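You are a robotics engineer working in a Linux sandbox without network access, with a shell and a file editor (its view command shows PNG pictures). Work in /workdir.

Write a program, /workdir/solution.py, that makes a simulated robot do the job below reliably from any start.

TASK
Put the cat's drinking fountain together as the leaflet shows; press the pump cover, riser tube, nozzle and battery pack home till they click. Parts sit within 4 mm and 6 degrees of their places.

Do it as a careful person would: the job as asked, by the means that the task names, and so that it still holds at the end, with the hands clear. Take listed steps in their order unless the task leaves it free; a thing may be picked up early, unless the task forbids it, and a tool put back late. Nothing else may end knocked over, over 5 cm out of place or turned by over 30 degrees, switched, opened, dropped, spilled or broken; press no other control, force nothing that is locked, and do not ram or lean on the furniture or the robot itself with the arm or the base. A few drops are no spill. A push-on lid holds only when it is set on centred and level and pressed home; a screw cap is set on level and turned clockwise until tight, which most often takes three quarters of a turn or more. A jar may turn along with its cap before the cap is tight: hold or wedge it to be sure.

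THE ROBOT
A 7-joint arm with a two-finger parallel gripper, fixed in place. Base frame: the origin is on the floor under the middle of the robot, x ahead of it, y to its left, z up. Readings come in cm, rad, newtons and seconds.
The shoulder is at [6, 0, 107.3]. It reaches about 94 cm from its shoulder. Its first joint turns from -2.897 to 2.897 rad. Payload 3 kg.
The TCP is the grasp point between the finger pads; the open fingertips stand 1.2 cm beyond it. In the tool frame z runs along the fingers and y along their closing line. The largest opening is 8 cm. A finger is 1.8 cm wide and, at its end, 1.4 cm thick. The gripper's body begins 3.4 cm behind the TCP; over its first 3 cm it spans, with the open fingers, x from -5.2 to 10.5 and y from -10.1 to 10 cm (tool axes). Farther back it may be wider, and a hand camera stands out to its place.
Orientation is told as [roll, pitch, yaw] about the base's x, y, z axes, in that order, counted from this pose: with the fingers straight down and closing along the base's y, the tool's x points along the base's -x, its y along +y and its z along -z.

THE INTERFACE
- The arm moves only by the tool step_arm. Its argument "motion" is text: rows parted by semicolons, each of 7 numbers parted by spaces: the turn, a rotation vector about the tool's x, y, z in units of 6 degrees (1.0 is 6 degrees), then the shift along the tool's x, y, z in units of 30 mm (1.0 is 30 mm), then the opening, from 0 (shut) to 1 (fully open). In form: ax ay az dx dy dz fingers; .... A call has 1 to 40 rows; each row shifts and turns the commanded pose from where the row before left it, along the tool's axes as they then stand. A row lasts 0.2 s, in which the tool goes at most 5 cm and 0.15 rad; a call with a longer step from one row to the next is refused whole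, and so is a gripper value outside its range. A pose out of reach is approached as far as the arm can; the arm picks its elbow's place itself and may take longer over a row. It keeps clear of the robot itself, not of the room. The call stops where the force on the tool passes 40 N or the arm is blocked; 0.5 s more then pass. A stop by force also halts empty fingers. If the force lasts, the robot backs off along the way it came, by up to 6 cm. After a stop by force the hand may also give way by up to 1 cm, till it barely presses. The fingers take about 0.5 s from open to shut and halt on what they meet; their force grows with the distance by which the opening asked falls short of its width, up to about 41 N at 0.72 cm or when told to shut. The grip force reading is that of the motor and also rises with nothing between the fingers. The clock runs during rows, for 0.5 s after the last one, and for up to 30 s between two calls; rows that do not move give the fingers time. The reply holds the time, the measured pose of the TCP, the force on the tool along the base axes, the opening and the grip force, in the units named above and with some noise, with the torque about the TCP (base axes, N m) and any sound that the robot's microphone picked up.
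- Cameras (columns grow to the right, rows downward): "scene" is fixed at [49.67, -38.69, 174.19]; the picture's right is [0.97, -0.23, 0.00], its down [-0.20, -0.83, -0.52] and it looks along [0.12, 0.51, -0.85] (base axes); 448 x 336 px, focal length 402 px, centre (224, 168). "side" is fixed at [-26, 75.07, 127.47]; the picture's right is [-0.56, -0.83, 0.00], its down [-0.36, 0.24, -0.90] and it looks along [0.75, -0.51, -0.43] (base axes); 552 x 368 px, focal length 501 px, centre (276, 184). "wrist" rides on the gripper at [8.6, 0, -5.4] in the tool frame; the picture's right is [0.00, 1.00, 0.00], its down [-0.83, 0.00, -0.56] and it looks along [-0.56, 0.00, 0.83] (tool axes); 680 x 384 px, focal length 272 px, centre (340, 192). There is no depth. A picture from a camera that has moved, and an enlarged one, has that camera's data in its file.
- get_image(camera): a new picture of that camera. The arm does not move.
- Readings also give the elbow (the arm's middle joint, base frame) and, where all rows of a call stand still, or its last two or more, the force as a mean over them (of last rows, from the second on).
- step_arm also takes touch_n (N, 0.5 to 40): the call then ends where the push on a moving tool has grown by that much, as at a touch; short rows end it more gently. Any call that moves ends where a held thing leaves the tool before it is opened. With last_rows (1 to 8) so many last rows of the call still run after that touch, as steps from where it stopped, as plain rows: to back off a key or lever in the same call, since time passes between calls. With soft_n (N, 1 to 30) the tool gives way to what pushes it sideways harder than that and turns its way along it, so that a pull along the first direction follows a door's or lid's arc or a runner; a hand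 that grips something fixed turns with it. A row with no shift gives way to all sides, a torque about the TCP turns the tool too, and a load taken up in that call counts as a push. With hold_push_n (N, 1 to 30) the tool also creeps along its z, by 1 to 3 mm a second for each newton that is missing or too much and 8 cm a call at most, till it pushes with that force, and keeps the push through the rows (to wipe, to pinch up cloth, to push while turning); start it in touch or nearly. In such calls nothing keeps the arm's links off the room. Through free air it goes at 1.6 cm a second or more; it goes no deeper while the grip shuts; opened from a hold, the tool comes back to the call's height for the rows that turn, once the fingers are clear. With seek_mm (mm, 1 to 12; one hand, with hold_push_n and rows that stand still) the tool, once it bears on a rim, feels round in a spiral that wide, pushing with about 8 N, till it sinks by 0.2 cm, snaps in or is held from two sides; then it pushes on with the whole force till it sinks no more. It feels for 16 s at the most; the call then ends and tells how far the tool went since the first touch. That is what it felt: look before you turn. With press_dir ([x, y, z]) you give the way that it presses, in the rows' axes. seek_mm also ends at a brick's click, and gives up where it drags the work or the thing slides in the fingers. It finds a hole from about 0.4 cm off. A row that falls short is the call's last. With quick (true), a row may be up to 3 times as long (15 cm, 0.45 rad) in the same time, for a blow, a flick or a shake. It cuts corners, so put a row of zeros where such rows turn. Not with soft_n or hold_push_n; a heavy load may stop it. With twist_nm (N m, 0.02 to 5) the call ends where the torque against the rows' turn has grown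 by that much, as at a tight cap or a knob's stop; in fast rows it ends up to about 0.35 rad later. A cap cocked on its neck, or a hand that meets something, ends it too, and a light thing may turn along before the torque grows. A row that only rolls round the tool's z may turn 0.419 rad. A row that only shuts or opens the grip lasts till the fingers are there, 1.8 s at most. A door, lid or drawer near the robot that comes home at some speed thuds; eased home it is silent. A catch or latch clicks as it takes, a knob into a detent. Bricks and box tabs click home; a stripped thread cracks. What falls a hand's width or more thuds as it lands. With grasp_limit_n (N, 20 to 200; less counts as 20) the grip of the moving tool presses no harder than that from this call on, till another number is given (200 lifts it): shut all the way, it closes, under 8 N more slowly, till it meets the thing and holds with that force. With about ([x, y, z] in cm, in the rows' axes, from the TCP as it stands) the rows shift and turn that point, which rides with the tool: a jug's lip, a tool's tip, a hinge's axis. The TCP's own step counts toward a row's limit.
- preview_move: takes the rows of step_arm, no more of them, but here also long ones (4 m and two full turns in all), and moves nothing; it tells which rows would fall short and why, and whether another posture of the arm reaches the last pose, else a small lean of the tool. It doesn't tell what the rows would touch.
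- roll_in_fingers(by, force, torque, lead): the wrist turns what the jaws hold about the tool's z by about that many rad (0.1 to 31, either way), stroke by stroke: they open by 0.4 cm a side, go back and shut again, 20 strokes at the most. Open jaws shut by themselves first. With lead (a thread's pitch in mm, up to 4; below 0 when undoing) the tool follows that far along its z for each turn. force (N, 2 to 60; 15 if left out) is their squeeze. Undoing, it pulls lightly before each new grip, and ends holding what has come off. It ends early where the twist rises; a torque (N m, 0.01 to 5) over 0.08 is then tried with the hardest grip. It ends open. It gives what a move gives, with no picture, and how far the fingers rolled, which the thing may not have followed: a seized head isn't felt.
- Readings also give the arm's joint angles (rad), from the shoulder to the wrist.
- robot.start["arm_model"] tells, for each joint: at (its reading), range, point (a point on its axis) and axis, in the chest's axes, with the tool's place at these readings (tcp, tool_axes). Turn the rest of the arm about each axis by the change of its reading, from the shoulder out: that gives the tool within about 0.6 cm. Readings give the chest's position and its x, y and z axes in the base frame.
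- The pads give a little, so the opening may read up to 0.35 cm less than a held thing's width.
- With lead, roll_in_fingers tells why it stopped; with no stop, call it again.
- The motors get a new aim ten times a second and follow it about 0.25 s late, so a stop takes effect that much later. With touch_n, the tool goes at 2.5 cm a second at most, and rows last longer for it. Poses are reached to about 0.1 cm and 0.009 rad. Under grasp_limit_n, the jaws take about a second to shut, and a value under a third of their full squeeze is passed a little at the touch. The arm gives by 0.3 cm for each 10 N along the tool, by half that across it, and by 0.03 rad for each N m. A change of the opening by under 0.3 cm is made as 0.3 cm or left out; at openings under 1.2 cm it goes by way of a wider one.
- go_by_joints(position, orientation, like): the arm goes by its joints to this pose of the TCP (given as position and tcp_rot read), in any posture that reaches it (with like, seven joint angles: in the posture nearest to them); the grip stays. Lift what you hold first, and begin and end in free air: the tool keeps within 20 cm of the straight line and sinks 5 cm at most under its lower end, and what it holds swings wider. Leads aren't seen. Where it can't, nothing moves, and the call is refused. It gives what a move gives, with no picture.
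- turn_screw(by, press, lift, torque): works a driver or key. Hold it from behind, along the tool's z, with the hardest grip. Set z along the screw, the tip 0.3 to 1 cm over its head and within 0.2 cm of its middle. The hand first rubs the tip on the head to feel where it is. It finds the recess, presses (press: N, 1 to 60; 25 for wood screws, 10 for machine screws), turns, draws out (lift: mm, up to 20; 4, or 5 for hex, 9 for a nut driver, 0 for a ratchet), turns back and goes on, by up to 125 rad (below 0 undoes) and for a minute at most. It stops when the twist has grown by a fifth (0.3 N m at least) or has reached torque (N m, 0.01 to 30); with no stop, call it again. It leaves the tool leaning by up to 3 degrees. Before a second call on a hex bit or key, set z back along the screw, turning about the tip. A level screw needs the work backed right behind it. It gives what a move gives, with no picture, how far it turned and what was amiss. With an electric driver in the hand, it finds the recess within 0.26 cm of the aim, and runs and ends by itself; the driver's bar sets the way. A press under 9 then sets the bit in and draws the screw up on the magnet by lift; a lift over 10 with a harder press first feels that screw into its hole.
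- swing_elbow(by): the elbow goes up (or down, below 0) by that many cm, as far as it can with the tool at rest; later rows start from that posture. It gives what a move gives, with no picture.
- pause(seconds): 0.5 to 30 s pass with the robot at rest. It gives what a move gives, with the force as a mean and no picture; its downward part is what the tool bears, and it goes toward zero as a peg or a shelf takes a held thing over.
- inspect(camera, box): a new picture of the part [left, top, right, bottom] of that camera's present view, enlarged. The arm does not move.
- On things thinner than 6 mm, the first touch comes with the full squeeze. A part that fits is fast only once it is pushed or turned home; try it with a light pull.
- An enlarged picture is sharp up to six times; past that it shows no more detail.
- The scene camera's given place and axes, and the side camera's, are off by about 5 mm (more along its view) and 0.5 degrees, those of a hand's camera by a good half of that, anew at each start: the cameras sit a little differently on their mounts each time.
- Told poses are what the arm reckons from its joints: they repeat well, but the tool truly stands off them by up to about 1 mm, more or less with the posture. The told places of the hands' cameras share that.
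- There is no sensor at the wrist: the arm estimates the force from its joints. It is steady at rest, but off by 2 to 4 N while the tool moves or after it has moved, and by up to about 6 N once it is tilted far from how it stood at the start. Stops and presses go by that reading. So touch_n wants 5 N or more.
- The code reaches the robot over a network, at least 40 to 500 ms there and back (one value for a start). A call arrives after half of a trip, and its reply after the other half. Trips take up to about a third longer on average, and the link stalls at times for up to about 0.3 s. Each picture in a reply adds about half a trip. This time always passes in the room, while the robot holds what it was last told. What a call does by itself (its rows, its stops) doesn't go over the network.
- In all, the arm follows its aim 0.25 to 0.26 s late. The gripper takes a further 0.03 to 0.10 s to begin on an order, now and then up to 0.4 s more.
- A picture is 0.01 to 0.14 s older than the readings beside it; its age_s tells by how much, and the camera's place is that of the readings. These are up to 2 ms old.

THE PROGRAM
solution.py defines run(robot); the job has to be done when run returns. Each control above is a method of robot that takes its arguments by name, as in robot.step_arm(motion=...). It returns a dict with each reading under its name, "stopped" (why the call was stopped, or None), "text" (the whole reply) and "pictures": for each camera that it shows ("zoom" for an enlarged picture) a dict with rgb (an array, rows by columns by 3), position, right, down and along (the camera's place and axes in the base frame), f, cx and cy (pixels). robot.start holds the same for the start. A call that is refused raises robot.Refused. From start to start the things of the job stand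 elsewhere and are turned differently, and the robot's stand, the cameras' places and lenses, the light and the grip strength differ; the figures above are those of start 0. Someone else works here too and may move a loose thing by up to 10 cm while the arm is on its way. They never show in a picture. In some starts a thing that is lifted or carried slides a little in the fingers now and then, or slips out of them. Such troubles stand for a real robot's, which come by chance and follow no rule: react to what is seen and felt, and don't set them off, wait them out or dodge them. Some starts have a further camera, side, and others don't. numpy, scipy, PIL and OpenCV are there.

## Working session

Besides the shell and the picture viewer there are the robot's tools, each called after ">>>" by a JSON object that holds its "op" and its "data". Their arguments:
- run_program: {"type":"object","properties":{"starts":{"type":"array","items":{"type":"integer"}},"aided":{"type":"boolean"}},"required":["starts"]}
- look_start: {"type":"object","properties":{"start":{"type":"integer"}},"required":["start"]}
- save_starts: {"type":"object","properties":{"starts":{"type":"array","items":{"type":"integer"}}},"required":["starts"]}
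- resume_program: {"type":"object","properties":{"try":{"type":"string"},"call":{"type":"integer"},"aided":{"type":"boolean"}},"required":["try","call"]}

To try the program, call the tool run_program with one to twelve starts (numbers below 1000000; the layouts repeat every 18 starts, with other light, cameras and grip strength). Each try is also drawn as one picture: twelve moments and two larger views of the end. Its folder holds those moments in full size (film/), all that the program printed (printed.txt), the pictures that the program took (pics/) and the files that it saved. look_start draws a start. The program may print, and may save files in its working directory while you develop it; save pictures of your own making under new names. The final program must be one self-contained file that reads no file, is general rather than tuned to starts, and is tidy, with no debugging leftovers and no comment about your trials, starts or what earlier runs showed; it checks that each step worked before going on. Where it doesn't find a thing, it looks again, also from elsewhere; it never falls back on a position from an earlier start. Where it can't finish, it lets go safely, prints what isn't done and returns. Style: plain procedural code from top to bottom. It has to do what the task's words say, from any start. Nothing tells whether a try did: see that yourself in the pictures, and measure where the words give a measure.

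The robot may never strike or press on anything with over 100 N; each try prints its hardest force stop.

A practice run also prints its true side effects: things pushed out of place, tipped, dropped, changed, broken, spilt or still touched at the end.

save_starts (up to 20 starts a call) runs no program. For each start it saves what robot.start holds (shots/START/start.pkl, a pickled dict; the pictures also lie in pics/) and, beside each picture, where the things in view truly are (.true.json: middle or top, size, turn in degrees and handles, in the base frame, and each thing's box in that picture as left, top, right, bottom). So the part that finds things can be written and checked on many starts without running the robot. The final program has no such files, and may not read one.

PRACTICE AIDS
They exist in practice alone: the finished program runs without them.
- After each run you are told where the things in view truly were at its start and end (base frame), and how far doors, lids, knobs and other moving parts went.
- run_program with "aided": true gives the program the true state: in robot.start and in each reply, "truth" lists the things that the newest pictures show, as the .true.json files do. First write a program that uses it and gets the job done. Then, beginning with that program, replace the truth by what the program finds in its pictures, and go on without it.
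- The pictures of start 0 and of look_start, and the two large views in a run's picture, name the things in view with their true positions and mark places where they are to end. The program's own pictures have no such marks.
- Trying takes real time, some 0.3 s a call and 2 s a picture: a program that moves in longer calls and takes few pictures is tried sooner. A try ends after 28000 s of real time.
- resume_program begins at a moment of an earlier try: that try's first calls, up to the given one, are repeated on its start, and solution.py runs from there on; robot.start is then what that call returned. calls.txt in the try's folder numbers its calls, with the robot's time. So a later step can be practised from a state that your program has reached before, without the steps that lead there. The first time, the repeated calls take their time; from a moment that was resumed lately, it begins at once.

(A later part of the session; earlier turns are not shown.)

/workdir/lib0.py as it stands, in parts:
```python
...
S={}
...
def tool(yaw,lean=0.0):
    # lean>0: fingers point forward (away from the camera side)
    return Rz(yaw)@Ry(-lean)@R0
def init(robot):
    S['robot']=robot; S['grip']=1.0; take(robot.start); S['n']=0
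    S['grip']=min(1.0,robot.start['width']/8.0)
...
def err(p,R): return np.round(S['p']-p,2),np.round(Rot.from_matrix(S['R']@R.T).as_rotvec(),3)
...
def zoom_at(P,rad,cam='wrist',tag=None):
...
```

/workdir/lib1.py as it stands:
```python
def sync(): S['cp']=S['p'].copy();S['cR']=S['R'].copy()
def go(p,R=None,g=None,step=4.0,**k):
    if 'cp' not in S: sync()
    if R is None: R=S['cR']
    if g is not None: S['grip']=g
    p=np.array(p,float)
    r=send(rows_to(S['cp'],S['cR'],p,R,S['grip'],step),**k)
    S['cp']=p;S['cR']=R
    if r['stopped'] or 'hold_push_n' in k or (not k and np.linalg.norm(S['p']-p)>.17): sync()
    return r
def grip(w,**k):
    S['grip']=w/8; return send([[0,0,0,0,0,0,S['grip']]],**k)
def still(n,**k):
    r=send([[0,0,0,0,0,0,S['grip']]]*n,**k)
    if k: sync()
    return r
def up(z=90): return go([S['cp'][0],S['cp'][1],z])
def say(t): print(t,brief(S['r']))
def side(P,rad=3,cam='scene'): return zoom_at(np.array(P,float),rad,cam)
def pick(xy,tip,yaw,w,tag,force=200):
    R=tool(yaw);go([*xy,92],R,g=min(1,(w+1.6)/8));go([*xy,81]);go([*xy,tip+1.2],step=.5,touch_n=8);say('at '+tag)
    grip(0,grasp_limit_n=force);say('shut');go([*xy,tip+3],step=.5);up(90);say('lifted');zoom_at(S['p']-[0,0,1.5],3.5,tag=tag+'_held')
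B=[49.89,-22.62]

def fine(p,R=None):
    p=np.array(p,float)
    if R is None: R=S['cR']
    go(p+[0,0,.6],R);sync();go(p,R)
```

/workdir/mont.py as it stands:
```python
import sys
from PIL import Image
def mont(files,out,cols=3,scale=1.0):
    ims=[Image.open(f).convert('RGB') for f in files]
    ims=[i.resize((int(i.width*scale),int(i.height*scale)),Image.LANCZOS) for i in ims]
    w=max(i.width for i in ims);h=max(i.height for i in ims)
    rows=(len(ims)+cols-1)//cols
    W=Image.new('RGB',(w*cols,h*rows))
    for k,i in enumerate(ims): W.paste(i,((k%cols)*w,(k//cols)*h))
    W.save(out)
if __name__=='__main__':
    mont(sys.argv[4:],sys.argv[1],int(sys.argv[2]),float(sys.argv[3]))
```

>>> {"op": "run_program", "data": {"starts": [2], "aided": true}}

```text
start 2: the program ran to its end; ended at 338 s after 229 calls; force stops 0; side effects: none; picture: runs/011_start2/film.png
truly, at the start (base frame, cm): cat fountain bowl middle [49.9, -24.4, 78.2], turned -90.0 degrees; fountain pump middle [47.3, 7.9, 75.3], turned -15.0 degrees; impeller middle [47.4, -0.9, 75.3], turned 99.0 degrees; foam sleeve middle [35.0, -10.6, 75.7], turned -13.0 degrees; filter basket middle [59.4, -2.1, 75.7], turned 90.0 degrees; carbon filter middle [34.0, -48.7, 74.8], turned 32.0 degrees; carbon filter middle [62.8, -44.9, 74.8], turned 43.0 degrees; carbon filter middle [33.0, -60.4, 74.8], turned -59.0 degrees; steel drinking dish middle [49.0, -51.1, 75.1], turned 179.0 degrees; flower spout middle [32.3, -37.3, 74.8], turned -167.0 degrees; pump cover middle [53.5, 14.8, 75.6], turned -23.0 degrees; riser tube middle [44.0, -7.5, 74.9], turned 125.0 degrees; nozzle middle [32.9, -26.6, 74.8], turned -174.0 degrees; battery pack middle [64.1, -61.0, 75.0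], turned 157.0 degrees; small drying block middle [37.8, 0.5, 74.8], turned -90.0 degrees
truly, at the end (base frame, cm): cat fountain bowl middle [49.9, -24.4, 78.2], turned -90.0 degrees; fountain pump middle [47.0, 7.5, 75.3], turned 0.0 degrees; impeller middle [50.1, -22.6, 76.3], turned 77.0 degrees; foam sleeve middle [50.0, -22.7, 76.7], turned -81.0 degrees; filter basket middle [50.0, -22.5, 81.1], turned 67.0 degrees; carbon filter middle [45.8, -20.8, 80.6], turned 55.0 degrees; carbon filter middle [50.5, -27.0, 80.5], turned 5.0 degrees; carbon filter middle [53.5, -19.8, 80.5], turned 23.0 degrees; steel drinking dish middle [48.9, -51.0, 75.1], turned 178.0 degrees; flower spout middle [50.0, -22.4, 83.6], turned -145.0 degrees; pump cover middle [50.0, -22.7, 77.5], turned -38.0 degrees; riser tube middle [50.0, -22.5, 81.7], turned -1.0 degrees; nozzle middle [50.0, -22.4, 85.5], turned 156.0 degrees; battery pack middle [64.1, -61.0, 75.0], turned 157.0 degrees; small drying block middle [37.8, 0.5, 74.8], turned -90.0 degrees; fountain leaflet middle [81.1, -34.0, 87.3], turned -90.0 degrees
 w5.99 g0.1  
shut t245.9 p[32.97, -60.35, 76.0] r[-0.003, 0.003, -0.796] F[0.0, -1.8, 1.0] w4.25 g25.8  
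lifted t248.8 p[33.01, -60.23, 90.11] r[-0.003, 0.003, -0.796] F[-1.3, -0.7, 0.2] w4.25 g25.9  
filter down t259.1 p[53.47, -19.93, 81.69] r[0.0, -0.002, 0.646] F[-1.2, 0.1, 2.1] w4.25 g26.2  stopped in row 19: the force on the tool changed by as much as was ask
   T filter basket [50.0, -22.7, 81.1] 67.0 0 [79.4, 82.8]
   T carbon filter [45.8, -20.9, 80.6] 56.0 0 [79.8, 81.4]
   T carbon filter [50.5, -27.2, 80.5] 5.0 0 [79.7, 81.3]
   T carbon filter [53.5, -19.9, 80.5] 24.0 0 [79.7, 81.3]
at dish t268.9 p[48.89, -51.04, 75.9] r[-0.005, -0.002, -0.899] F[-1.1, -0.4, 0.4] w4.65 g0.1  
shut t270.4 p[48.89, -51.04, 75.91] r[-0.005, -0.002, -0.899] F[-1.4, -0.5, 0.4] w2.94 g26.1  
  STOP stopped in row 4: the held thing left the tool; the commanded pose is now the measured one
lifted t273.5 p[48.91, -51.04, 90.02] r[-0.008, 0.002, -0.899] F[-1.4, -0.8, -0.6] w0.0 g19.9 thud stopped in row 4: the held thing left the tool; the commanded pose is 
dish down t283.1 p[50.04, -22.67, 86.62] r[-0.002, 0.002, -0.4] F[-1.1, -0.9, 0.8] w0.0 g20.0  stopped in row 17: the force on the tool changed by as much as was ask
   T steel drinking dish [48.9, -51.0, 75.1] 178.0 0 [74.0, 76.2]
at flower t293.0 p[32.2, -37.34, 75.91] r[0.003, 0.002, -0.799] F[-0.5, -1.0, 0.9] w7.13 g0.1  
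shut t294.6 p[32.21, -37.33, 75.92] r[0.003, 0.002, -0.799] F[-0.6, -1.0, 0.9] w5.42 g26.1  
lifted t297.4 p[32.17, -37.25, 90.13] r[0.003, 0.003, -0.799] F[0.1, 0.3, 1.2] w5.42 g25.6  
flower down t308.3 p[49.9, -22.64, 84.73] r[-0.003, 0.0, -0.4] F[0.0, -0.8, 1.5] w5.41 g26.0  stopped in row 26: the force on the tool changed by as much as was ask
   T flower spout [49.9, -22.6, 83.6] -144.0 0 [82.8, 84.3]
at nozzle t316.6 p[32.82, -26.5, 75.39] r[0.003, -0.007, 0.201] F[0.1, -0.5, -0.7] w3.81 g0.1  
shut t317.6 p[32.82, -26.49, 75.4] r[0.003, -0.007, 0.201] F[0.0, -0.5, -0.2] w2.1 g26.3  
lifted t320.4 p[32.77, -26.52, 89.93] r[0.003, -0.007, 0.201] F[-0.8, -1.8, -0.8] w2.1 g26.3  
nozzle down t329.4 p[49.9, -22.7, 86.63] r[-0.004, -0.002, -0.4] F[-1.7, -1.3, 3.3] w2.11 g26.2  stopped in row 18: the force on the tool changed by as much as was ask
push 12 t332.1 p[49.98, -22.65, 86.34] r[-0.003, -0.005, -0.4] F[-1.3, -1.2, 12.0] w2.11 g26.0  
push 18 t334.7 p[50.1, -22.64, 85.9] r[-0.002, -0.009, -0.4] F[-2.3, 0.3, 18.3] w2.11 g26.3 snap 
   T nozzle [50.0, -22.4, 85.5] 156.0 2 [84.6, 86.4]
```

```bash
cd /workdir; D=$(ls -d runs/* | tail -1); echo $D; grep -v -e '^at ' -e '^lifted' $D/printed.txt | cut -c1-130 | head -42; ls $D/pics/*zoom.png | wc -l; python3 mont.py tmp/a.png 5 0.44 $(ls $D/pics/*zoom.png | tail -n +8)
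```

```text
runs/011_start2
shut t6.9 p[47.3, 7.97, 77.38] r[0.0, 0.0, 0.0] F[-1.1, -0.4, 2.0] w3.22 g25.8  
  STOP stopped in row 4: the held thing left the tool; the commanded pose is now the measured one
pump down t18.3 p[49.94, -22.71, 79.13] r[-0.003, 0.0, -0.398] F[-0.8, -0.4, 2.0] w0.0 g18.8  
shut t27.2 p[47.36, -0.92, 77.33] r[-0.005, -0.002, 0.0] F[0.4, 0.1, 1.8] w1.62 g25.5  
imp down t37.1 p[49.92, -22.56, 79.22] r[0.002, 0.002, -0.403] F[-1.8, 0.2, 0.9] w1.62 g26.3  
shut t46.8 p[53.42, 14.79, 77.33] r[-0.003, -0.002, 0.004] F[-2.3, -1.6, -0.3] w0.83 g26.1  
cover down t59.3 p[49.94, -22.57, 79.7] r[0.005, -0.005, -0.401] F[-1.4, 0.1, 1.8] w0.83 g25.9  
push 12 t61.9 p[49.96, -22.61, 79.06] r[0.005, -0.009, -0.403] F[-0.6, 1.1, 10.6] w0.83 g26.1  
push 18 t64.5 p[50.07, -22.66, 79.06] r[0.004, -0.012, -0.403] F[-1.8, 0.5, 19.4] w0.83 g25.5  
push 24 t67.1 p[50.12, -22.72, 79.05] r[0.003, -0.016, -0.403] F[-0.7, 0.5, 23.2] w0.83 g25.9  
push 30 t69.8 p[50.22, -22.76, 79.04] r[0.003, -0.018, -0.403] F[-1.5, 1.0, 29.7] w0.83 g26.2  
  STOP stopped in row 3: the held thing left the tool; the commanded pose is now the measured one
sleeve down t91.0 p[49.94, -22.62, 79.35] r[0.0, 0.0, -0.398] F[0.0, -0.5, 0.1] w5.39 g0.7  
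   T fountain pump [47.0, 7.5, 75.3] 0.0 0 [74.0, 76.6]
   T impeller [50.1, -22.6, 76.3] 76.0 0 [75.0, 77.6]
   T foam sleeve [49.9, -22.6, 76.7] -81.0 0 [75.0, 78.4]
   T pump cover [50.0, -22.6, 77.4] -46.0 0 [75.8, 79.1]
shut t104.8 p[44.05, -7.4, 75.46] r[0.002, 0.0, 1.147] F[-3.2, -0.3, 1.6] w1.31 g17.9  
down t112.9 p[45.09, 16.49, 75.43] r[-0.004, 0.002, 0.4] F[-0.6, -1.0, 1.7] w1.31 g18.1  stopped in row 14: the force on the tool 
   T riser tube [45.0, 16.4, 74.9] 128.0 94 [73.2, 76.6]
shut t121.1 p[42.73, 15.55, 75.54] r[0.004, -0.26, 0.398] F[-0.3, -1.5, 2.9] w1.3 g26.0  
turned t126.7 p[45.09, 16.47, 90.08] r[-0.014, 1.377, 0.385] F[-3.3, -1.8, 0.1] w1.3 g26.1  
[-0.054, 0.876, 0.553, 1.571, -0.182, 2.19, 0.293]
stand t131.6 p[45.09, 16.54, 80.1] r[0.009, 1.379, 0.407] F[-1.9, -1.1, 2.5] w1.3 g26.0  stopped in row 14: the force on the tool 
open t132.8 p[45.08, 16.54, 80.1] r[0.007, 1.379, 0.405] F[-1.9, -1.3, 2.3] w4.0 g0.0  
   T riser tube [44.4, 16.2, 77.7] 38.0 0 [74.0, 81.5]
[-0.351, -0.075, 0.766, 2.655, 0.099, 0.541, -0.072]
{'name': 'riser tube', 'centre': [44.4, 16.2, 77.7], 'size': [2.4, 2.4, 7.5], 'yaw': 38.0, 'tilt': 0, 'foot_top_z': [74.0, 81.5]}
tube top t145.7 p[44.4, 16.3, 80.61] r[0.002, -0.002, 0.401] F[0.1, 2.2, 8.5] w1.35 g25.5  
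tube down t156.6 p[49.98, -22.59, 84.61] r[-0.002, -0.007, -0.407] F[-1.5, -0.9, 3.9] w1.35 g25.8  
push 12 t159.2 p[50.06, -22.67, 84.53] r[-0.002, -0.008, -0.407] F[-1.8, -1.1, 12.2] w1.35 g26.2  
push 18 t161.8 p[50.09, -22.73, 84.41] r[-0.002, -0.012, -0.405] F[-0.8, -0.9, 17.4] w1.35 g25.3 snap 
   T riser tube [50.0, -22.6, 81.7] -8.0 0 [77.9, 85.4]
shut t171.8 p[59.29, -2.08, 76.79] r[0.002, -0.002, 0.007] F[-0.6, -0.6, 2.2] w2.2 g25.5  
basket down t189.9 p[49.94, -22.63, 82.2] r[0.002, 0.0, -0.396] F[-0.4, -1.1, -0.4] w2.2 g25.3  stopped in row 40: the force on th
   T filter basket [50.0, -22.7, 81.1] 67.0 0 [79.4, 82.8]
shut t200.0 p[33.9, -48.69, 75.91] r[0.0, -0.003, -0.805] F[-0.6, -1.7, 0.7] w4.24 g25.9  
filter down t212.3 p[45.76, -20.92, 81.88] r[0.0, 0.005, -0.4] F[-0.4, -1.6, 0.0] w4.24 g25.8  stopped in row 18: the force on the
shut t222.7 p[62.8, -44.92, 75.89] r[0.003, 0.0, -0.796] F[-1.3, -1.2, 0.6] w4.29 g25.6  
filter down t235.2 p[50.45, -27.2, 81.58] r[0.002, 0.0, -1.449] F[-0.9, 0.7, 2.4] w4.29 g26.1  stopped in row 20: the force on the
shut t245.9 p[32.97, -60.35, 76.0] r[-0.003, 0.003, -0.796] F[0.0, -1.8, 1.0] w4.25 g25.8  
filter down t259.1 p[53.47, -19.93, 81.69] r[0.0, -0.002, 0.646] F[-1.2, 0.1, 2.1] w4.25 g26.2  stopped in row 19: the force on th
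34
```

View /workdir/tmp/a.png

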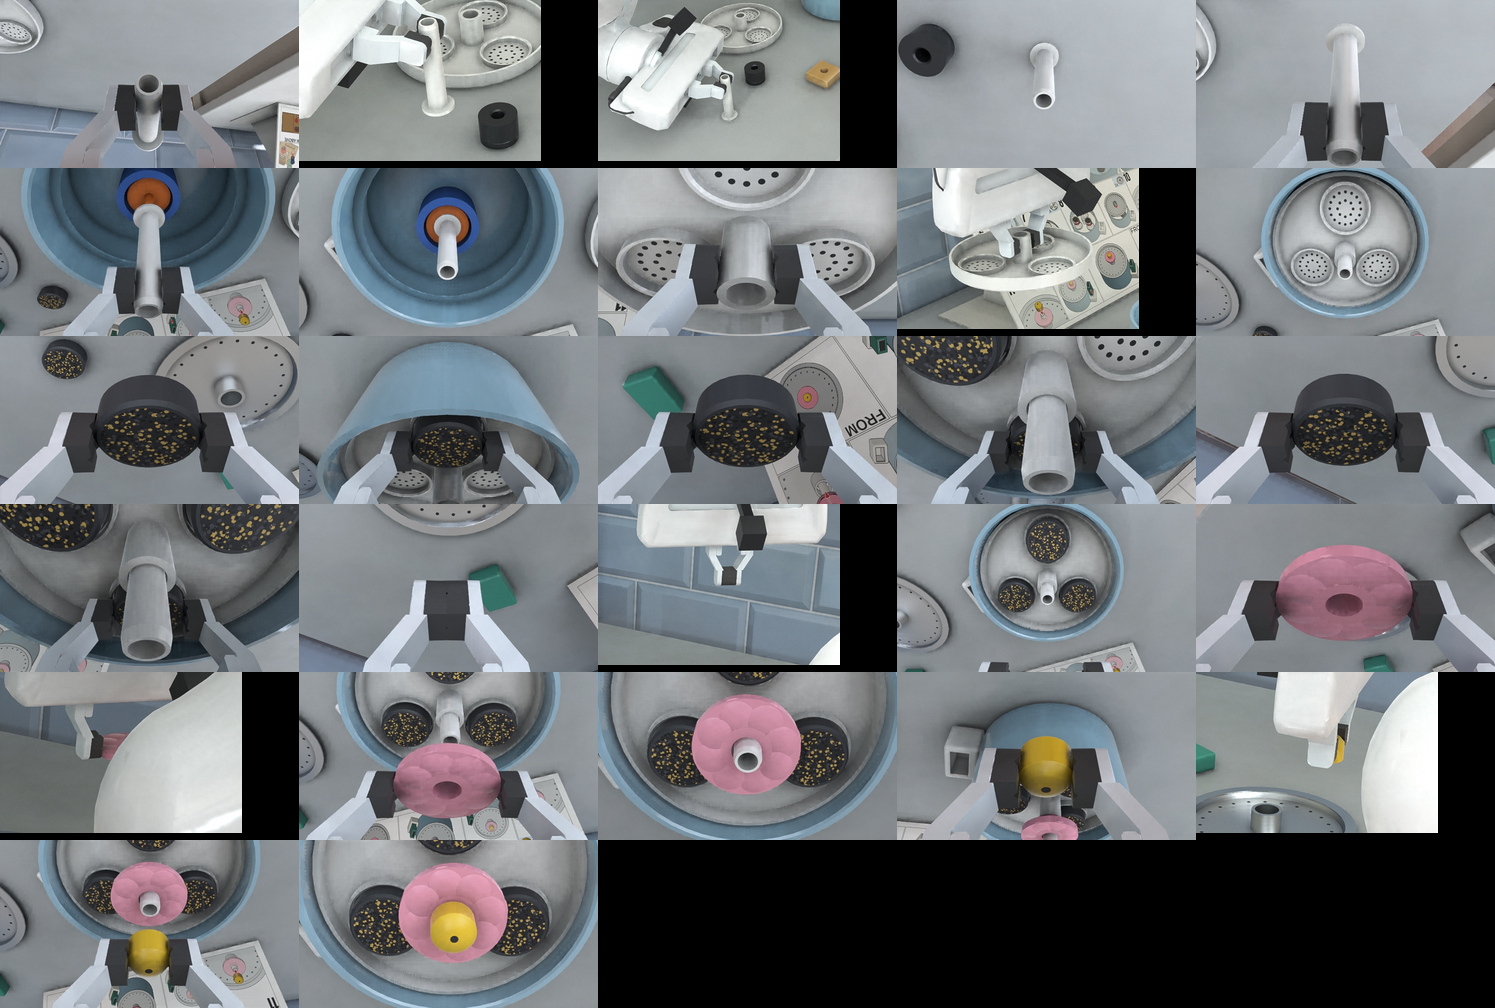

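```bash
cd /workdir
cat > exp5.py <<'EOF'
def view(c,yaw,lean,dist):
    R=tool(yaw,lean);cam=c-R@np.array([-.562,0,.8271])*dist
    return cam-R@np.array([8.69,0,-5.42]),R
def shot(tag):
    r=S['robot'].get_image(camera='wrist');pickle.dump(dict(pic=r['pictures']['wrist'],p=S['p'],R=S['R'],w=S['r']['width'],truth=r.get('truth')),open(tag+'.pkl','wb'))
def run(robot):
    init(robot);sync()
    c=robot.start['pictures']['scene'];P=c['position']+c['along']*(74-c['position'][2])/c['along'][2]
    az=np.arctan2(P[1],P[0]-6)
    T={x['name']:x for x in robot.start['truth']};b=T['cat fountain bowl'];y=np.radians(b['yaw']);B=np.array(b['centre'])-1.8*np.array([np.cos(y),np.sin(y),0])
    print('aim',P.round(1),(P-B).round(1),np.degrees(az-np.arctan2(B[1],B[0]-6)).round())
    up(108)
    for k,d in enumerate((-.7,-.35,0,.35,.7)):
        a=az+d;go(*view(np.array([6+58*np.cos(a),58*np.sin(a),74]),a,-.42,43));still(1);shot('survey%d'%k)
    az=np.arctan2(B[1],B[0]-6);B[2]=79
    for k,(dy,lean,dist) in enumerate(((0,-.5,30),(1.6,-.1,24),(0.0,-.05,20),(-1.5,-.1,24),(0,-.4,18))):
        p,R=view(B,az+dy,lean,dist);go(p,R);still(1);print(k,*err(p,R),S['r']['joint angles']);zoom_at(B,10.5,tag='cal%d'%k)
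EOF
cat lib0.py lib1.py exp5.py > solution.py
```

```text
(no output)
```

>>> {"op": "run_program", "data": {"starts": [0,1,2,3,4,5,7,8], "aided": true}}

```text
start 0: the program ran to its end; ended at 43 s after 31 calls; force stops 0; side effects: none; picture: runs/012_start0/film.png
truly, at the start (base frame, cm): cat fountain bowl middle [59.8, 24.8, 78.2], turned -45.0 degrees; fountain pump middle [46.7, 36.2, 75.3], turned 128.0 degrees; impeller middle [37.1, 40.9, 75.3], turned -83.0 degrees; foam sleeve middle [32.5, 49.1, 75.7], turned -138.0 degrees; filter basket middle [41.8, 59.5, 75.7], turned 44.0 degrees; carbon filter middle [49.4, 8.5, 74.8], turned 63.0 degrees; carbon filter middle [66.6, 0.7, 74.8], turned 65.0 degrees; carbon filter middle [70.5, 9.5, 74.8], turned -153.0 degrees; steel drinking dish middle [88.8, 14.0, 75.1], turned -29.0 degrees; flower spout middle [74.4, -5.2, 74.8], turned -25.0 degrees; pump cover middle [46.9, 16.8, 75.6], turned 134.0 degrees; riser tube middle [38.7, 21.7, 74.9], turned -172.0 degrees; nozzle middle [76.3, 27.5, 74.8], turned -49.0 degrees; battery pack middle [56.1, -2.9, 75.0], turned -145.0 degrees
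truly, at the end (base frame, cm): cat fountain bowl middle [59.8, 24.8, 78.2], turned -45.0 degrees; fountain pump middle [46.7, 36.2, 75.3], turned 128.0 degrees; impeller middle [37.1, 40.9, 75.3], turned -83.0 degrees; foam sleeve middle [32.5, 49.1, 75.7], turned -138.0 degrees; filter basket middle [41.8, 59.5, 75.7], turned 44.0 degrees; carbon filter middle [49.4, 8.5, 74.8], turned 63.0 degrees; carbon filter middle [66.6, 0.7, 74.8], turned 65.0 degrees; carbon filter middle [70.5, 9.5, 74.8], turned -153.0 degrees; steel drinking dish middle [88.8, 14.0, 75.1], turned -29.0 degrees; flower spout middle [74.4, -5.2, 74.8], turned -25.0 degrees; pump cover middle [46.9, 16.8, 75.6], turned 134.0 degrees; riser tube middle [38.7, 21.7, 74.9], turned -172.0 degrees; nozzle middle [76.3, 27.5, 74.8], turned -49.0 degrees; battery pack middle [56.1, -2.9, 75.0], turned -145.0 degrees; fountain leaflet middle [77.8, 50.8, 87.3], turned -46.0 degrees; small drying block middle [33.4, 34.2, 74.8], turned -45.0 degrees
aim [64.2 21.4 74. ] [ 5.6 -4.7 -4.2] -6.0
0 [-0.03 -0.01 -0.12] [ 0.003  0.008 -0.   ] [0.187, 0.618, 0.374, 1.365, -0.166, 1.702, 0.108]
1 [-0.04  0.01 -0.07] [0.003 0.007 0.001] [-0.173, 0.347, 0.625, 2.049, -0.4, 0.846, -1.365]
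2 [-0.07  0.06 -0.1 ] [ 0.004  0.003 -0.002] [0.056, 0.337, 0.414, 2.115, -0.185, 0.775, 0.129]
3 [-0.06 -0.02 -0.01] [ 0.007  0.004 -0.003] [0.248, 0.284, 0.257, 2.07, 0.051, 0.801, 1.499]
4 [-0.1   0.   -0.09] [ 0.005  0.004 -0.   ] [0.129, 0.684, 0.408, 1.587, -0.237, 1.332, 0.148]

start 1: the program ran to its end; ended at 33 s after 31 calls; force stops 0; side effects: none; picture: runs/012_start1/film.png
truly, at the start (base frame, cm): cat fountain bowl middle [25.4, 61.2, 78.2], turned -92.0 degrees; fountain pump middle [4.1, 63.9, 75.3], turned 159.0 degrees; impeller middle [13.6, 64.2, 75.3], turned 102.0 degrees; foam sleeve middle [13.4, 40.5, 75.7], turned 58.0 degrees; filter basket middle [-10.1, 73.5, 75.7], turned -7.0 degrees; carbon filter middle [46.1, 43.5, 74.8], turned -28.0 degrees; carbon filter middle [64.3, 49.1, 74.8], turned 43.0 degrees; carbon filter middle [41.6, 63.6, 74.8], turned 139.0 degrees; steel drinking dish middle [57.3, 68.3, 75.1], turned 9.0 degrees; flower spout middle [30.5, 42.9, 74.8], turned -140.0 degrees; pump cover middle [-6.8, 52.7, 75.6], turned 87.0 degrees; riser tube middle [8.4, 50.8, 74.9], turned 109.0 degrees; nozzle middle [40.9, 69.9, 74.8], turned -53.0 degrees; battery pack middle [55.1, 45.7, 75.0], turned -45.0 degrees
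truly, at the end (base frame, cm): cat fountain bowl middle [25.4, 61.2, 78.2], turned -92.0 degrees; fountain pump middle [4.1, 63.9, 75.3], turned 159.0 degrees; impeller middle [13.6, 64.2, 75.3], turned 102.0 degrees; foam sleeve middle [13.4, 40.5, 75.7], turned 58.0 degrees; filter basket middle [-10.1, 73.5, 75.7], turned -7.0 degrees; carbon filter middle [46.1, 43.5, 74.8], turned -28.0 degrees; carbon filter middle [64.3, 49.1, 74.8], turned 43.0 degrees; carbon filter middle [41.6, 63.6, 74.8], turned 139.0 degrees; steel drinking dish middle [57.3, 68.3, 75.1], turned 9.0 degrees; flower spout middle [30.5, 42.9, 74.8], turned -140.0 degrees; pump cover middle [-6.8, 52.7, 75.6], turned 87.0 degrees; riser tube middle [8.4, 50.8, 74.9], turned 109.0 degrees; battery pack middle [55.1, 45.7, 75.0], turned -45.0 degrees; fountain leaflet middle [25.7, 91.9, 87.3], turned 3.0 degrees; small drying block middle [-0.5, 47.8, 74.8], turned 0.0 degrees
aim [24.  62.5 74. ] [-1.5 -0.5 -4.2] 1.0
0 [ 0.04 -0.03 -0.01] [-0.003 -0.006  0.003] [1.21, 1.059, 0.192, 0.56, -0.154, 2.032, 0.04]
1 [ 0.05 -0.06  0.07] [-0.001 -0.005  0.002] [0.871, 0.517, 0.424, 1.745, -0.384, 0.949, -1.398]
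2 [0.   0.   0.02] [-0.003 -0.003  0.001] [1.066, 0.508, 0.227, 1.812, -0.145, 0.892, 0.091]
3 [ 0.06 -0.05  0.01] [ 0.001 -0.002  0.002] [1.251, 0.471, 0.054, 1.765, 0.093, 0.911, 1.471]
4 [ 0.04 -0.04  0.01] [ 0.005 -0.005 -0.003] [1.138, 0.922, 0.218, 1.114, -0.162, 1.518, 0.079]

start 2: the program ran to its end; ended at 35 s after 31 calls; force stops 0; side effects: none; picture: runs/012_start2/film.png
truly, at the start (base frame, cm): cat fountain bowl middle [49.9, -24.4, 78.2], turned -90.0 degrees; fountain pump middle [47.3, 7.9, 75.3], turned -15.0 degrees; impeller middle [47.4, -0.9, 75.3], turned 99.0 degrees; foam sleeve middle [35.0, -10.6, 75.7], turned -13.0 degrees; filter basket middle [59.4, -2.1, 75.7], turned 90.0 degrees; carbon filter middle [34.0, -48.7, 74.8], turned 32.0 degrees; carbon filter middle [62.8, -44.9, 74.8], turned 43.0 degrees; carbon filter middle [33.0, -60.4, 74.8], turned -59.0 degrees; steel drinking dish middle [49.0, -51.1, 75.1], turned 179.0 degrees; flower spout middle [32.3, -37.3, 74.8], turned -167.0 degrees; pump cover middle [53.5, 14.8, 75.6], turned -23.0 degrees; riser tube middle [44.0, -7.5, 74.9], turned 125.0 degrees; nozzle middle [32.9, -26.6, 74.8], turned -174.0 degrees; battery pack middle [64.1, -61.0, 75.0], turned 157.0 degrees; small drying block middle [37.8, 0.5, 74.8], turned -90.0 degrees
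truly, at the end (base frame, cm): cat fountain bowl middle [49.9, -24.4, 78.2], turned -90.0 degrees; fountain pump middle [47.3, 7.9, 75.3], turned -15.0 degrees; impeller middle [47.4, -0.9, 75.3], turned 99.0 degrees; foam sleeve middle [35.0, -10.6, 75.7], turned -13.0 degrees; filter basket middle [59.4, -2.1, 75.7], turned 90.0 degrees; carbon filter middle [34.0, -48.7, 74.8], turned 32.0 degrees; carbon filter middle [62.8, -44.9, 74.8], turned 43.0 degrees; carbon filter middle [33.0, -60.4, 74.8], turned -59.0 degrees; steel drinking dish middle [49.0, -51.1, 75.1], turned 179.0 degrees; flower spout middle [32.3, -37.3, 74.8], turned -167.0 degrees; pump cover middle [53.5, 14.8, 75.6], turned -23.0 degrees; riser tube middle [44.0, -7.5, 74.9], turned 125.0 degrees; nozzle middle [32.9, -26.6, 74.8], turned -174.0 degrees; battery pack middle [64.1, -61.0, 75.0], turned 157.0 degrees; fountain leaflet middle [81.1, -34.0, 87.3], turned -90.0 degrees; small drying block middle [37.8, 0.5, 74.8], turned -90.0 degrees
aim [ 42.2 -28.8  74. ] [-7.7 -6.2 -4.2] -11.0
0 [-0.08 -0.04 -0.03] [-0.003  0.004  0.003] [-0.302, 0.286, -0.19, 1.841, 0.038, 1.522, -0.035]
1 [-0.05 -0.06 -0.03] [ 0.001 -0.    -0.003] [-0.386, 0.044, -0.138, 2.398, -0.145, 0.696, -1.536]
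2 [-0.02 -0.03 -0.04] [-0.002  0.    -0.001] [-0.305, 0.086, -0.168, 2.449, 0.021, 0.658, -0.016]
3 [-0.03 -0.06  0.  ] [-0.002  0.001 -0.001] [-0.234, 0.04, -0.197, 2.402, 0.162, 0.712, 1.421]
4 [-0.07 -0.03  0.02] [ 0.003  0.002 -0.005] [-0.405, 0.389, -0.077, 2.007, 0.033, 1.148, -0.021]

start 3: the program ran to its end; ended at 36 s after 31 calls; force stops 0; side effects: none; picture: runs/012_start3/film.png
truly, at the start (base frame, cm): cat fountain bowl middle [31.6, 54.0, 78.2], turned 2.0 degrees; fountain pump middle [-4.7, 36.8, 75.3], turned 93.0 degrees; impeller middle [12.3, 35.4, 75.3], turned -34.0 degrees; foam sleeve middle [13.7, 46.9, 75.7], turned 86.0 degrees; filter basket middle [-0.9, 61.1, 75.7], turned -178.0 degrees; carbon filter middle [28.8, 69.3, 74.8], turned 75.0 degrees; carbon filter middle [37.7, 36.7, 74.8], turned -70.0 degrees; carbon filter middle [54.9, 39.7, 74.8], turned -51.0 degrees; steel drinking dish middle [62.6, 61.9, 75.1], turned 93.0 degrees; flower spout middle [65.0, 38.5, 74.8], turned -121.0 degrees; pump cover middle [21.3, 37.8, 75.6], turned 46.0 degrees; riser tube middle [-15.4, 43.6, 74.9], turned 44.0 degrees; nozzle middle [45.8, 57.0, 74.8], turned -88.0 degrees; battery pack middle [48.2, 42.6, 75.0], turned 91.0 degrees
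truly, at the end (base frame, cm): cat fountain bowl middle [31.6, 54.0, 78.2], turned 2.0 degrees; fountain pump middle [-4.7, 36.8, 75.3], turned 93.0 degrees; impeller middle [12.3, 35.4, 75.3], turned -34.0 degrees; foam sleeve middle [13.7, 46.9, 75.7], turned 86.0 degrees; filter basket middle [-0.9, 61.1, 75.7], turned -178.0 degrees; carbon filter middle [28.8, 69.3, 74.8], turned 75.0 degrees; carbon filter middle [37.7, 36.7, 74.8], turned -70.0 degrees; carbon filter middle [54.9, 39.7, 74.8], turned -51.0 degrees; steel drinking dish middle [62.6, 61.9, 75.1], turned 93.0 degrees; flower spout middle [65.0, 38.5, 74.8], turned -121.0 degrees; pump cover middle [21.3, 37.8, 75.6], turned 46.0 degrees; riser tube middle [-15.4, 43.6, 74.9], turned 44.0 degrees; nozzle middle [45.8, 57.0, 74.8], turned -88.0 degrees; battery pack middle [48.2, 42.6, 75.0], turned 91.0 degrees; fountain leaflet middle [29.2, 86.5, 87.3], turned 4.0 degrees; small drying block middle [4.5, 42.8, 74.8], turned 0.0 degrees
aim [28.1 44.3 74. ] [-1.7 -9.7 -4.2] -3.0
0 [ 0.08  0.02 -0.03] [-0.    -0.003 -0.004] [0.922, 0.62, 0.321, 1.349, -0.15, 1.702, 0.099]
1 [ 0.06 -0.02 -0.02] [ 0.     0.001 -0.003] [0.592, 0.339, 0.552, 2.04, -0.372, 0.838, -1.382]
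2 [ 0.05  0.05 -0.01] [ 0.002  0.001 -0.003] [0.792, 0.34, 0.37, 2.1, -0.173, 0.78, 0.12]
3 [ 0.08  0.05 -0.04] [ 0.002 -0.005 -0.002] [0.969, 0.291, 0.23, 2.058, 0.044, 0.801, 1.504]
4 [ 0.09 -0.04 -0.02] [ 0.004  0.003 -0.   ] [0.873, 0.682, 0.346, 1.567, -0.202, 1.335, 0.122]

start 4: the program ran to its end; ended at 35 s after 31 calls; force stops 0; side effects: none; picture: runs/012_start4/film.png
truly, at the start (base frame, cm): cat fountain bowl middle [11.3, 58.8, 78.2], turned 7.0 degrees; fountain pump middle [41.1, 52.0, 75.3], turned 2.0 degrees; impeller middle [30.5, 48.8, 75.3], turned -179.0 degrees; foam sleeve middle [21.7, 43.3, 75.7], turned -109.0 degrees; filter basket middle [-13.4, 61.8, 75.7], turned 123.0 degrees; carbon filter middle [36.9, 67.4, 74.8], turned -93.0 degrees; carbon filter middle [40.8, 45.9, 74.8], turned 17.0 degrees; carbon filter middle [65.5, 45.2, 74.8], turned 106.0 degrees; steel drinking dish middle [58.1, 65.8, 75.1], turned 4.0 degrees; flower spout middle [50.3, 40.8, 74.8], turned -78.0 degrees; pump cover middle [-6.6, 38.6, 75.6], turned -18.0 degrees; riser tube middle [7.0, 37.6, 74.9], turned 151.0 degrees; nozzle middle [42.1, 35.5, 74.8], turned -9.0 degrees; battery pack middle [71.2, 59.1, 75.0], turned 87.0 degrees
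truly, at the end (base frame, cm): cat fountain bowl middle [11.3, 58.8, 78.2], turned 7.0 degrees; fountain pump middle [41.1, 52.0, 75.3], turned 2.0 degrees; impeller middle [30.5, 48.8, 75.3], turned -179.0 degrees; foam sleeve middle [21.7, 43.3, 75.7], turned -109.0 degrees; filter basket middle [-13.4, 61.8, 75.7], turned 123.0 degrees; carbon filter middle [36.9, 67.4, 74.8], turned -93.0 degrees; carbon filter middle [40.8, 45.9, 74.8], turned 17.0 degrees; carbon filter middle [65.5, 45.2, 74.8], turned 106.0 degrees; steel drinking dish middle [58.1, 65.8, 75.1], turned 4.0 degrees; flower spout middle [50.3, 40.8, 74.8], turned -78.0 degrees; pump cover middle [-6.6, 38.6, 75.6], turned -18.0 degrees; riser tube middle [7.0, 37.6, 74.9], turned 151.0 degrees; nozzle middle [42.1, 35.5, 74.8], turned -9.0 degrees; battery pack middle [71.2, 59.1, 75.0], turned 87.0 degrees; small drying block middle [4.5, 42.8, 74.8], turned 0.0 degrees; fountain leaflet middle [25.2, 84.3, 87.3], turned -2.0 degrees
aim [23.3 62.  74. ] [13.8  3.4 -4.2] -12.0
0 [ 0.04  0.03 -0.07] [ 0.003 -0.002  0.   ] [1.613, 0.588, -0.136, 1.374, 0.059, 1.682, -0.04]
1 [ 0.02  0.   -0.06] [-0.003 -0.001  0.001] [1.44, 0.284, 0.037, 2.058, -0.155, 0.801, -1.531]
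2 [0.01 0.03 0.  ] [-0.006 -0.002  0.002] [1.621, 0.316, -0.113, 2.108, 0.049, 0.777, -0.035]
3 [ 0.04 -0.03 -0.05] [-0.003  0.001 -0.002] [1.792, 0.288, -0.257, 2.061, 0.237, 0.824, 1.374]
4 [-0.03 -0.04 -0.06] [-0.003  0.002 -0.001] [1.559, 0.646, -0.058, 1.581, 0.035, 1.319, -0.021]

start 5: the program ran to its end; ended at 33 s after 31 calls; force stops 0; side effects: none; picture: runs/012_start5/film.png
truly, at the start (base frame, cm): cat fountain bowl middle [21.6, 55.9, 78.2], turned 1.0 degrees; fountain pump middle [17.9, 42.4, 75.3], turned 31.0 degrees; impeller middle [3.2, 39.1, 75.3], turned -96.0 degrees; foam sleeve middle [12.4, 70.3, 75.7], turned -76.0 degrees; filter basket middle [-16.8, 61.2, 75.7], turned 119.0 degrees; carbon filter middle [38.7, 38.1, 74.8], turned 40.0 degrees; carbon filter middle [25.4, 35.7, 74.8], turned 10.0 degrees; carbon filter middle [49.7, 40.2, 74.8], turned -93.0 degrees; steel drinking dish middle [60.8, 56.8, 75.1], turned -65.0 degrees; flower spout middle [-0.2, 59.3, 74.8], turned -125.0 degrees; pump cover middle [8.5, 35.1, 75.6], turned 171.0 degrees; riser tube middle [4.9, 47.2, 74.9], turned -50.0 degrees; nozzle middle [53.4, 34.8, 74.8], turned -154.0 degrees; battery pack middle [64.4, 36.4, 75.0], turned 100.0 degrees
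truly, at the end (base frame, cm): cat fountain bowl middle [21.6, 55.9, 78.2], turned 1.0 degrees; fountain pump middle [17.9, 42.4, 75.3], turned 31.0 degrees; impeller middle [3.2, 39.1, 75.3], turned -96.0 degrees; foam sleeve middle [12.4, 70.3, 75.7], turned -76.0 degrees; filter basket middle [-16.8, 61.2, 75.7], turned 119.0 degrees; carbon filter middle [38.7, 38.1, 74.8], turned 40.0 degrees; carbon filter middle [25.4, 35.7, 74.8], turned 10.0 degrees; carbon filter middle [49.7, 40.2, 74.8], turned -93.0 degrees; steel drinking dish middle [60.8, 56.8, 75.1], turned -65.0 degrees; flower spout middle [-0.2, 59.3, 74.8], turned -125.0 degrees; pump cover middle [8.5, 35.1, 75.6], turned 171.0 degrees; riser tube middle [4.9, 47.2, 74.9], turned -50.0 degrees; nozzle middle [53.4, 34.8, 74.8], turned -154.0 degrees; battery pack middle [64.4, 36.4, 75.0], turned 100.0 degrees; fountain leaflet middle [19.0, 85.7, 87.3], turned 0.0 degrees; small drying block middle [-5.5, 42.8, 74.8], turned 0.0 degrees
aim [21.4 44.8 74. ] [  1.6 -11.1  -4.2] -5.0
0 [ 0.04  0.04 -0.02] [-0.004 -0.002  0.001] [1.197, 0.552, 0.171, 1.435, -0.073, 1.665, 0.049]
1 [ 0.02 -0.05  0.03] [-0.003 -0.004  0.   ] [0.923, 0.271, 0.38, 2.1, -0.286, 0.805, -1.436]
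2 [ 0.05 -0.05 -0.01] [-0.003 -0.001  0.001] [1.126, 0.288, 0.204, 2.157, -0.086, 0.757, 0.058]
3 [ 0.04 -0.03  0.  ] [ 0.002 -0.    -0.002] [1.265, 0.248, 0.101, 2.114, 0.106, 0.785, 1.461]
4 [ 0.07 -0.02  0.  ] [ 0.001  0.004 -0.005] [1.134, 0.621, 0.229, 1.642, -0.124, 1.295, 0.082]

start 7: the program ran to its end; ended at 41 s after 31 calls; force stops 0; side effects: none; picture: runs/012_start7/film.png
truly, at the start (base frame, cm): cat fountain bowl middle [55.2, 36.5, 78.2], turned 177.0 degrees; fountain pump middle [35.7, 52.1, 75.3], turned -17.0 degrees; impeller middle [38.1, 46.3, 75.3], turned 147.0 degrees; foam sleeve middle [32.3, 64.7, 75.7], turned -22.0 degrees; filter basket middle [60.9, 58.0, 75.7], turned 174.0 degrees; carbon filter middle [39.4, 13.4, 74.8], turned 3.0 degrees; carbon filter middle [39.4, 22.8, 74.8], turned -109.0 degrees; carbon filter middle [46.8, 13.3, 74.8], turned -22.0 degrees; steel drinking dish middle [68.9, -1.7, 75.1], turned -129.0 degrees; flower spout middle [56.1, 20.6, 74.8], turned 69.0 degrees; pump cover middle [37.2, 32.0, 75.6], turned -166.0 degrees; riser tube middle [44.0, 53.0, 74.9], turned 67.0 degrees; nozzle middle [71.4, 25.9, 74.8], turned -59.0 degrees; battery pack middle [52.0, -6.9, 75.0], turned 94.0 degrees; small drying block middle [42.8, 60.5, 74.8], turned -90.0 degrees
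truly, at the end (base frame, cm): cat fountain bowl middle [55.2, 36.5, 78.2], turned 177.0 degrees; fountain pump middle [35.7, 52.1, 75.3], turned -17.0 degrees; impeller middle [38.1, 46.3, 75.3], turned 147.0 degrees; foam sleeve middle [32.3, 64.7, 75.7], turned -22.0 degrees; filter basket middle [60.9, 58.0, 75.7], turned 174.0 degrees; carbon filter middle [39.4, 13.4, 74.8], turned 3.0 degrees; carbon filter middle [39.4, 22.8, 74.8], turned -109.0 degrees; carbon filter middle [46.8, 13.3, 74.8], turned -22.0 degrees; steel drinking dish middle [68.9, -1.7, 75.1], turned -129.0 degrees; flower spout middle [56.1, 20.6, 74.8], turned 69.0 degrees; pump cover middle [37.2, 32.0, 75.6], turned -166.0 degrees; riser tube middle [44.0, 53.0, 74.9], turned 67.0 degrees; nozzle middle [71.4, 25.9, 74.8], turned -59.0 degrees; battery pack middle [52.0, -6.9, 75.0], turned 94.0 degrees; fountain leaflet middle [87.1, 43.1, 87.3], turned -87.0 degrees; small drying block middle [42.8, 60.5, 74.8], turned -90.0 degrees
aim [48.3 33.4 74. ] [-8.7 -3.  -4.2] 3.0
0 [-0.15 -0.01 -0.06] [0.007 0.001 0.002] [0.693, 0.754, -0.119, 1.096, 0.07, 1.794, -0.038]
1 [-0.02 -0.09  0.02] [-0.007 -0.    -0.005] [0.492, 0.389, 0.103, 1.897, -0.192, 0.864, -1.501]
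2 [-0.09 -0.06 -0.03] [-0.007 -0.002 -0.004] [0.71, 0.41, -0.094, 1.958, 0.042, 0.827, -0.023]
3 [-0.04 -0.06 -0.06] [-0.    -0.003 -0.001] [0.923, 0.396, -0.291, 1.904, 0.272, 0.876, 1.356]
4 [-0.02 -0.11 -0.04] [-0.003 -0.002 -0.004] [0.66, 0.775, -0.056, 1.356, 0.035, 1.412, -0.016]

start 8: the program ran to its end; ended at 44 s after 31 calls; force stops 0; side effects: none; picture: runs/012_start8/film.png
truly, at the start (base frame, cm): cat fountain bowl middle [72.6, 22.7, 78.2], turned 179.0 degrees; fountain pump middle [61.7, 39.2, 75.3], turned 68.0 degrees; impeller middle [55.0, 33.9, 75.3], turned -166.0 degrees; foam sleeve middle [44.7, 57.7, 75.7], turned -77.0 degrees; filter basket middle [61.1, 63.9, 75.7], turned -74.0 degrees; carbon filter middle [77.7, 4.3, 74.8], turned -19.0 degrees; carbon filter middle [66.2, 8.5, 74.8], turned 121.0 degrees; carbon filter middle [59.9, -7.2, 74.8], turned 77.0 degrees; steel drinking dish middle [84.2, -12.5, 75.1], turned -97.0 degrees; flower spout middle [53.5, 11.4, 74.8], turned 0.0 degrees; pump cover middle [57.0, 23.2, 75.6], turned 151.0 degrees; riser tube middle [77.8, 36.6, 74.9], turned -175.0 degrees; nozzle middle [61.4, -18.6, 74.8], turned -39.0 degrees; battery pack middle [54.1, 2.3, 75.0], turned -71.0 degrees; small drying block middle [52.8, 50.5, 74.8], turned -90.0 degrees
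truly, at the end (base frame, cm): cat fountain bowl middle [72.6, 22.7, 78.2], turned 179.0 degrees; fountain pump middle [61.7, 39.2, 75.3], turned 68.0 degrees; impeller middle [55.0, 33.9, 75.3], turned -166.0 degrees; foam sleeve middle [44.7, 57.7, 75.7], turned -77.0 degrees; filter basket middle [61.1, 63.9, 75.7], turned -74.0 degrees; carbon filter middle [77.7, 4.3, 74.8], turned -19.0 degrees; carbon filter middle [66.2, 8.5, 74.8], turned 121.0 degrees; carbon filter middle [59.9, -7.2, 74.8], turned 77.0 degrees; steel drinking dish middle [84.2, -12.5, 75.1], turned -97.0 degrees; flower spout middle [53.5, 11.4, 74.8], turned 0.0 degrees; pump cover middle [57.0, 23.2, 75.6], turned 151.0 degrees; riser tube middle [77.8, 36.6, 74.9], turned -175.0 degrees; nozzle middle [61.4, -18.6, 74.8], turned -39.0 degrees; battery pack middle [54.1, 2.3, 75.0], turned -71.0 degrees; fountain leaflet middle [96.6, 31.4, 87.3], turned -86.0 degrees; small drying block middle [52.8, 50.5, 74.8], turned -90.0 degrees
aim [53.4 31.3 74. ] [-21.    8.7  -4.2] 15.0
0 [-8.41  4.87  0.99] [ 0.007 -0.009  0.156] [0.459, 1.061, -0.087, 0.522, 0.049, 2.049, -0.066]
1 [0.03 0.05 0.04] [ 0.008  0.003 -0.004] [0.22, 0.674, 0.099, 1.431, -0.18, 1.042, -1.529]
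2 [0.05 0.12 0.02] [0.002 0.002 0.003] [0.431, 0.684, -0.14, 1.504, 0.106, 1.012, -0.061]
3 [-0.02  0.04  0.04] [ 0.006  0.003 -0.   ] [0.614, 0.698, -0.356, 1.433, 0.379, 1.082, 1.328]
4 [-0.99  0.69  1.48] [-0.031 -0.08  -0.396] [0.342, 1.232, -0.119, 0.501, 0.192, 1.73, 0.368]
```

```bash
cd /workdir; ls runs; grep -h aim runs/*/printed.txt
```

```text
002_start0
004_start2
005_start0
006_start2
007_start2
008_start2
009_start2
010_start2
011_start2
012_start0
012_start1
012_start2
012_start3
012_start4
012_start5
012_start7
012_start8
aim [64.2 21.4 74. ] [ 5.6 -4.7 -4.2] -6.0
aim [24.  62.5 74. ] [-1.5 -0.5 -4.2] 1.0
aim [ 42.2 -28.8  74. ] [-7.7 -6.2 -4.2] -11.0
aim [28.1 44.3 74. ] [-1.7 -9.7 -4.2] -3.0
aim [23.3 62.  74. ] [13.8  3.4 -4.2] -12.0
aim [21.4 44.8 74. ] [  1.6 -11.1  -4.2] -5.0
aim [48.3 33.4 74. ] [-8.7 -3.  -4.2] 3.0
aim [53.4 31.3 74. ] [-21.    8.7  -4.2] 15.0
```

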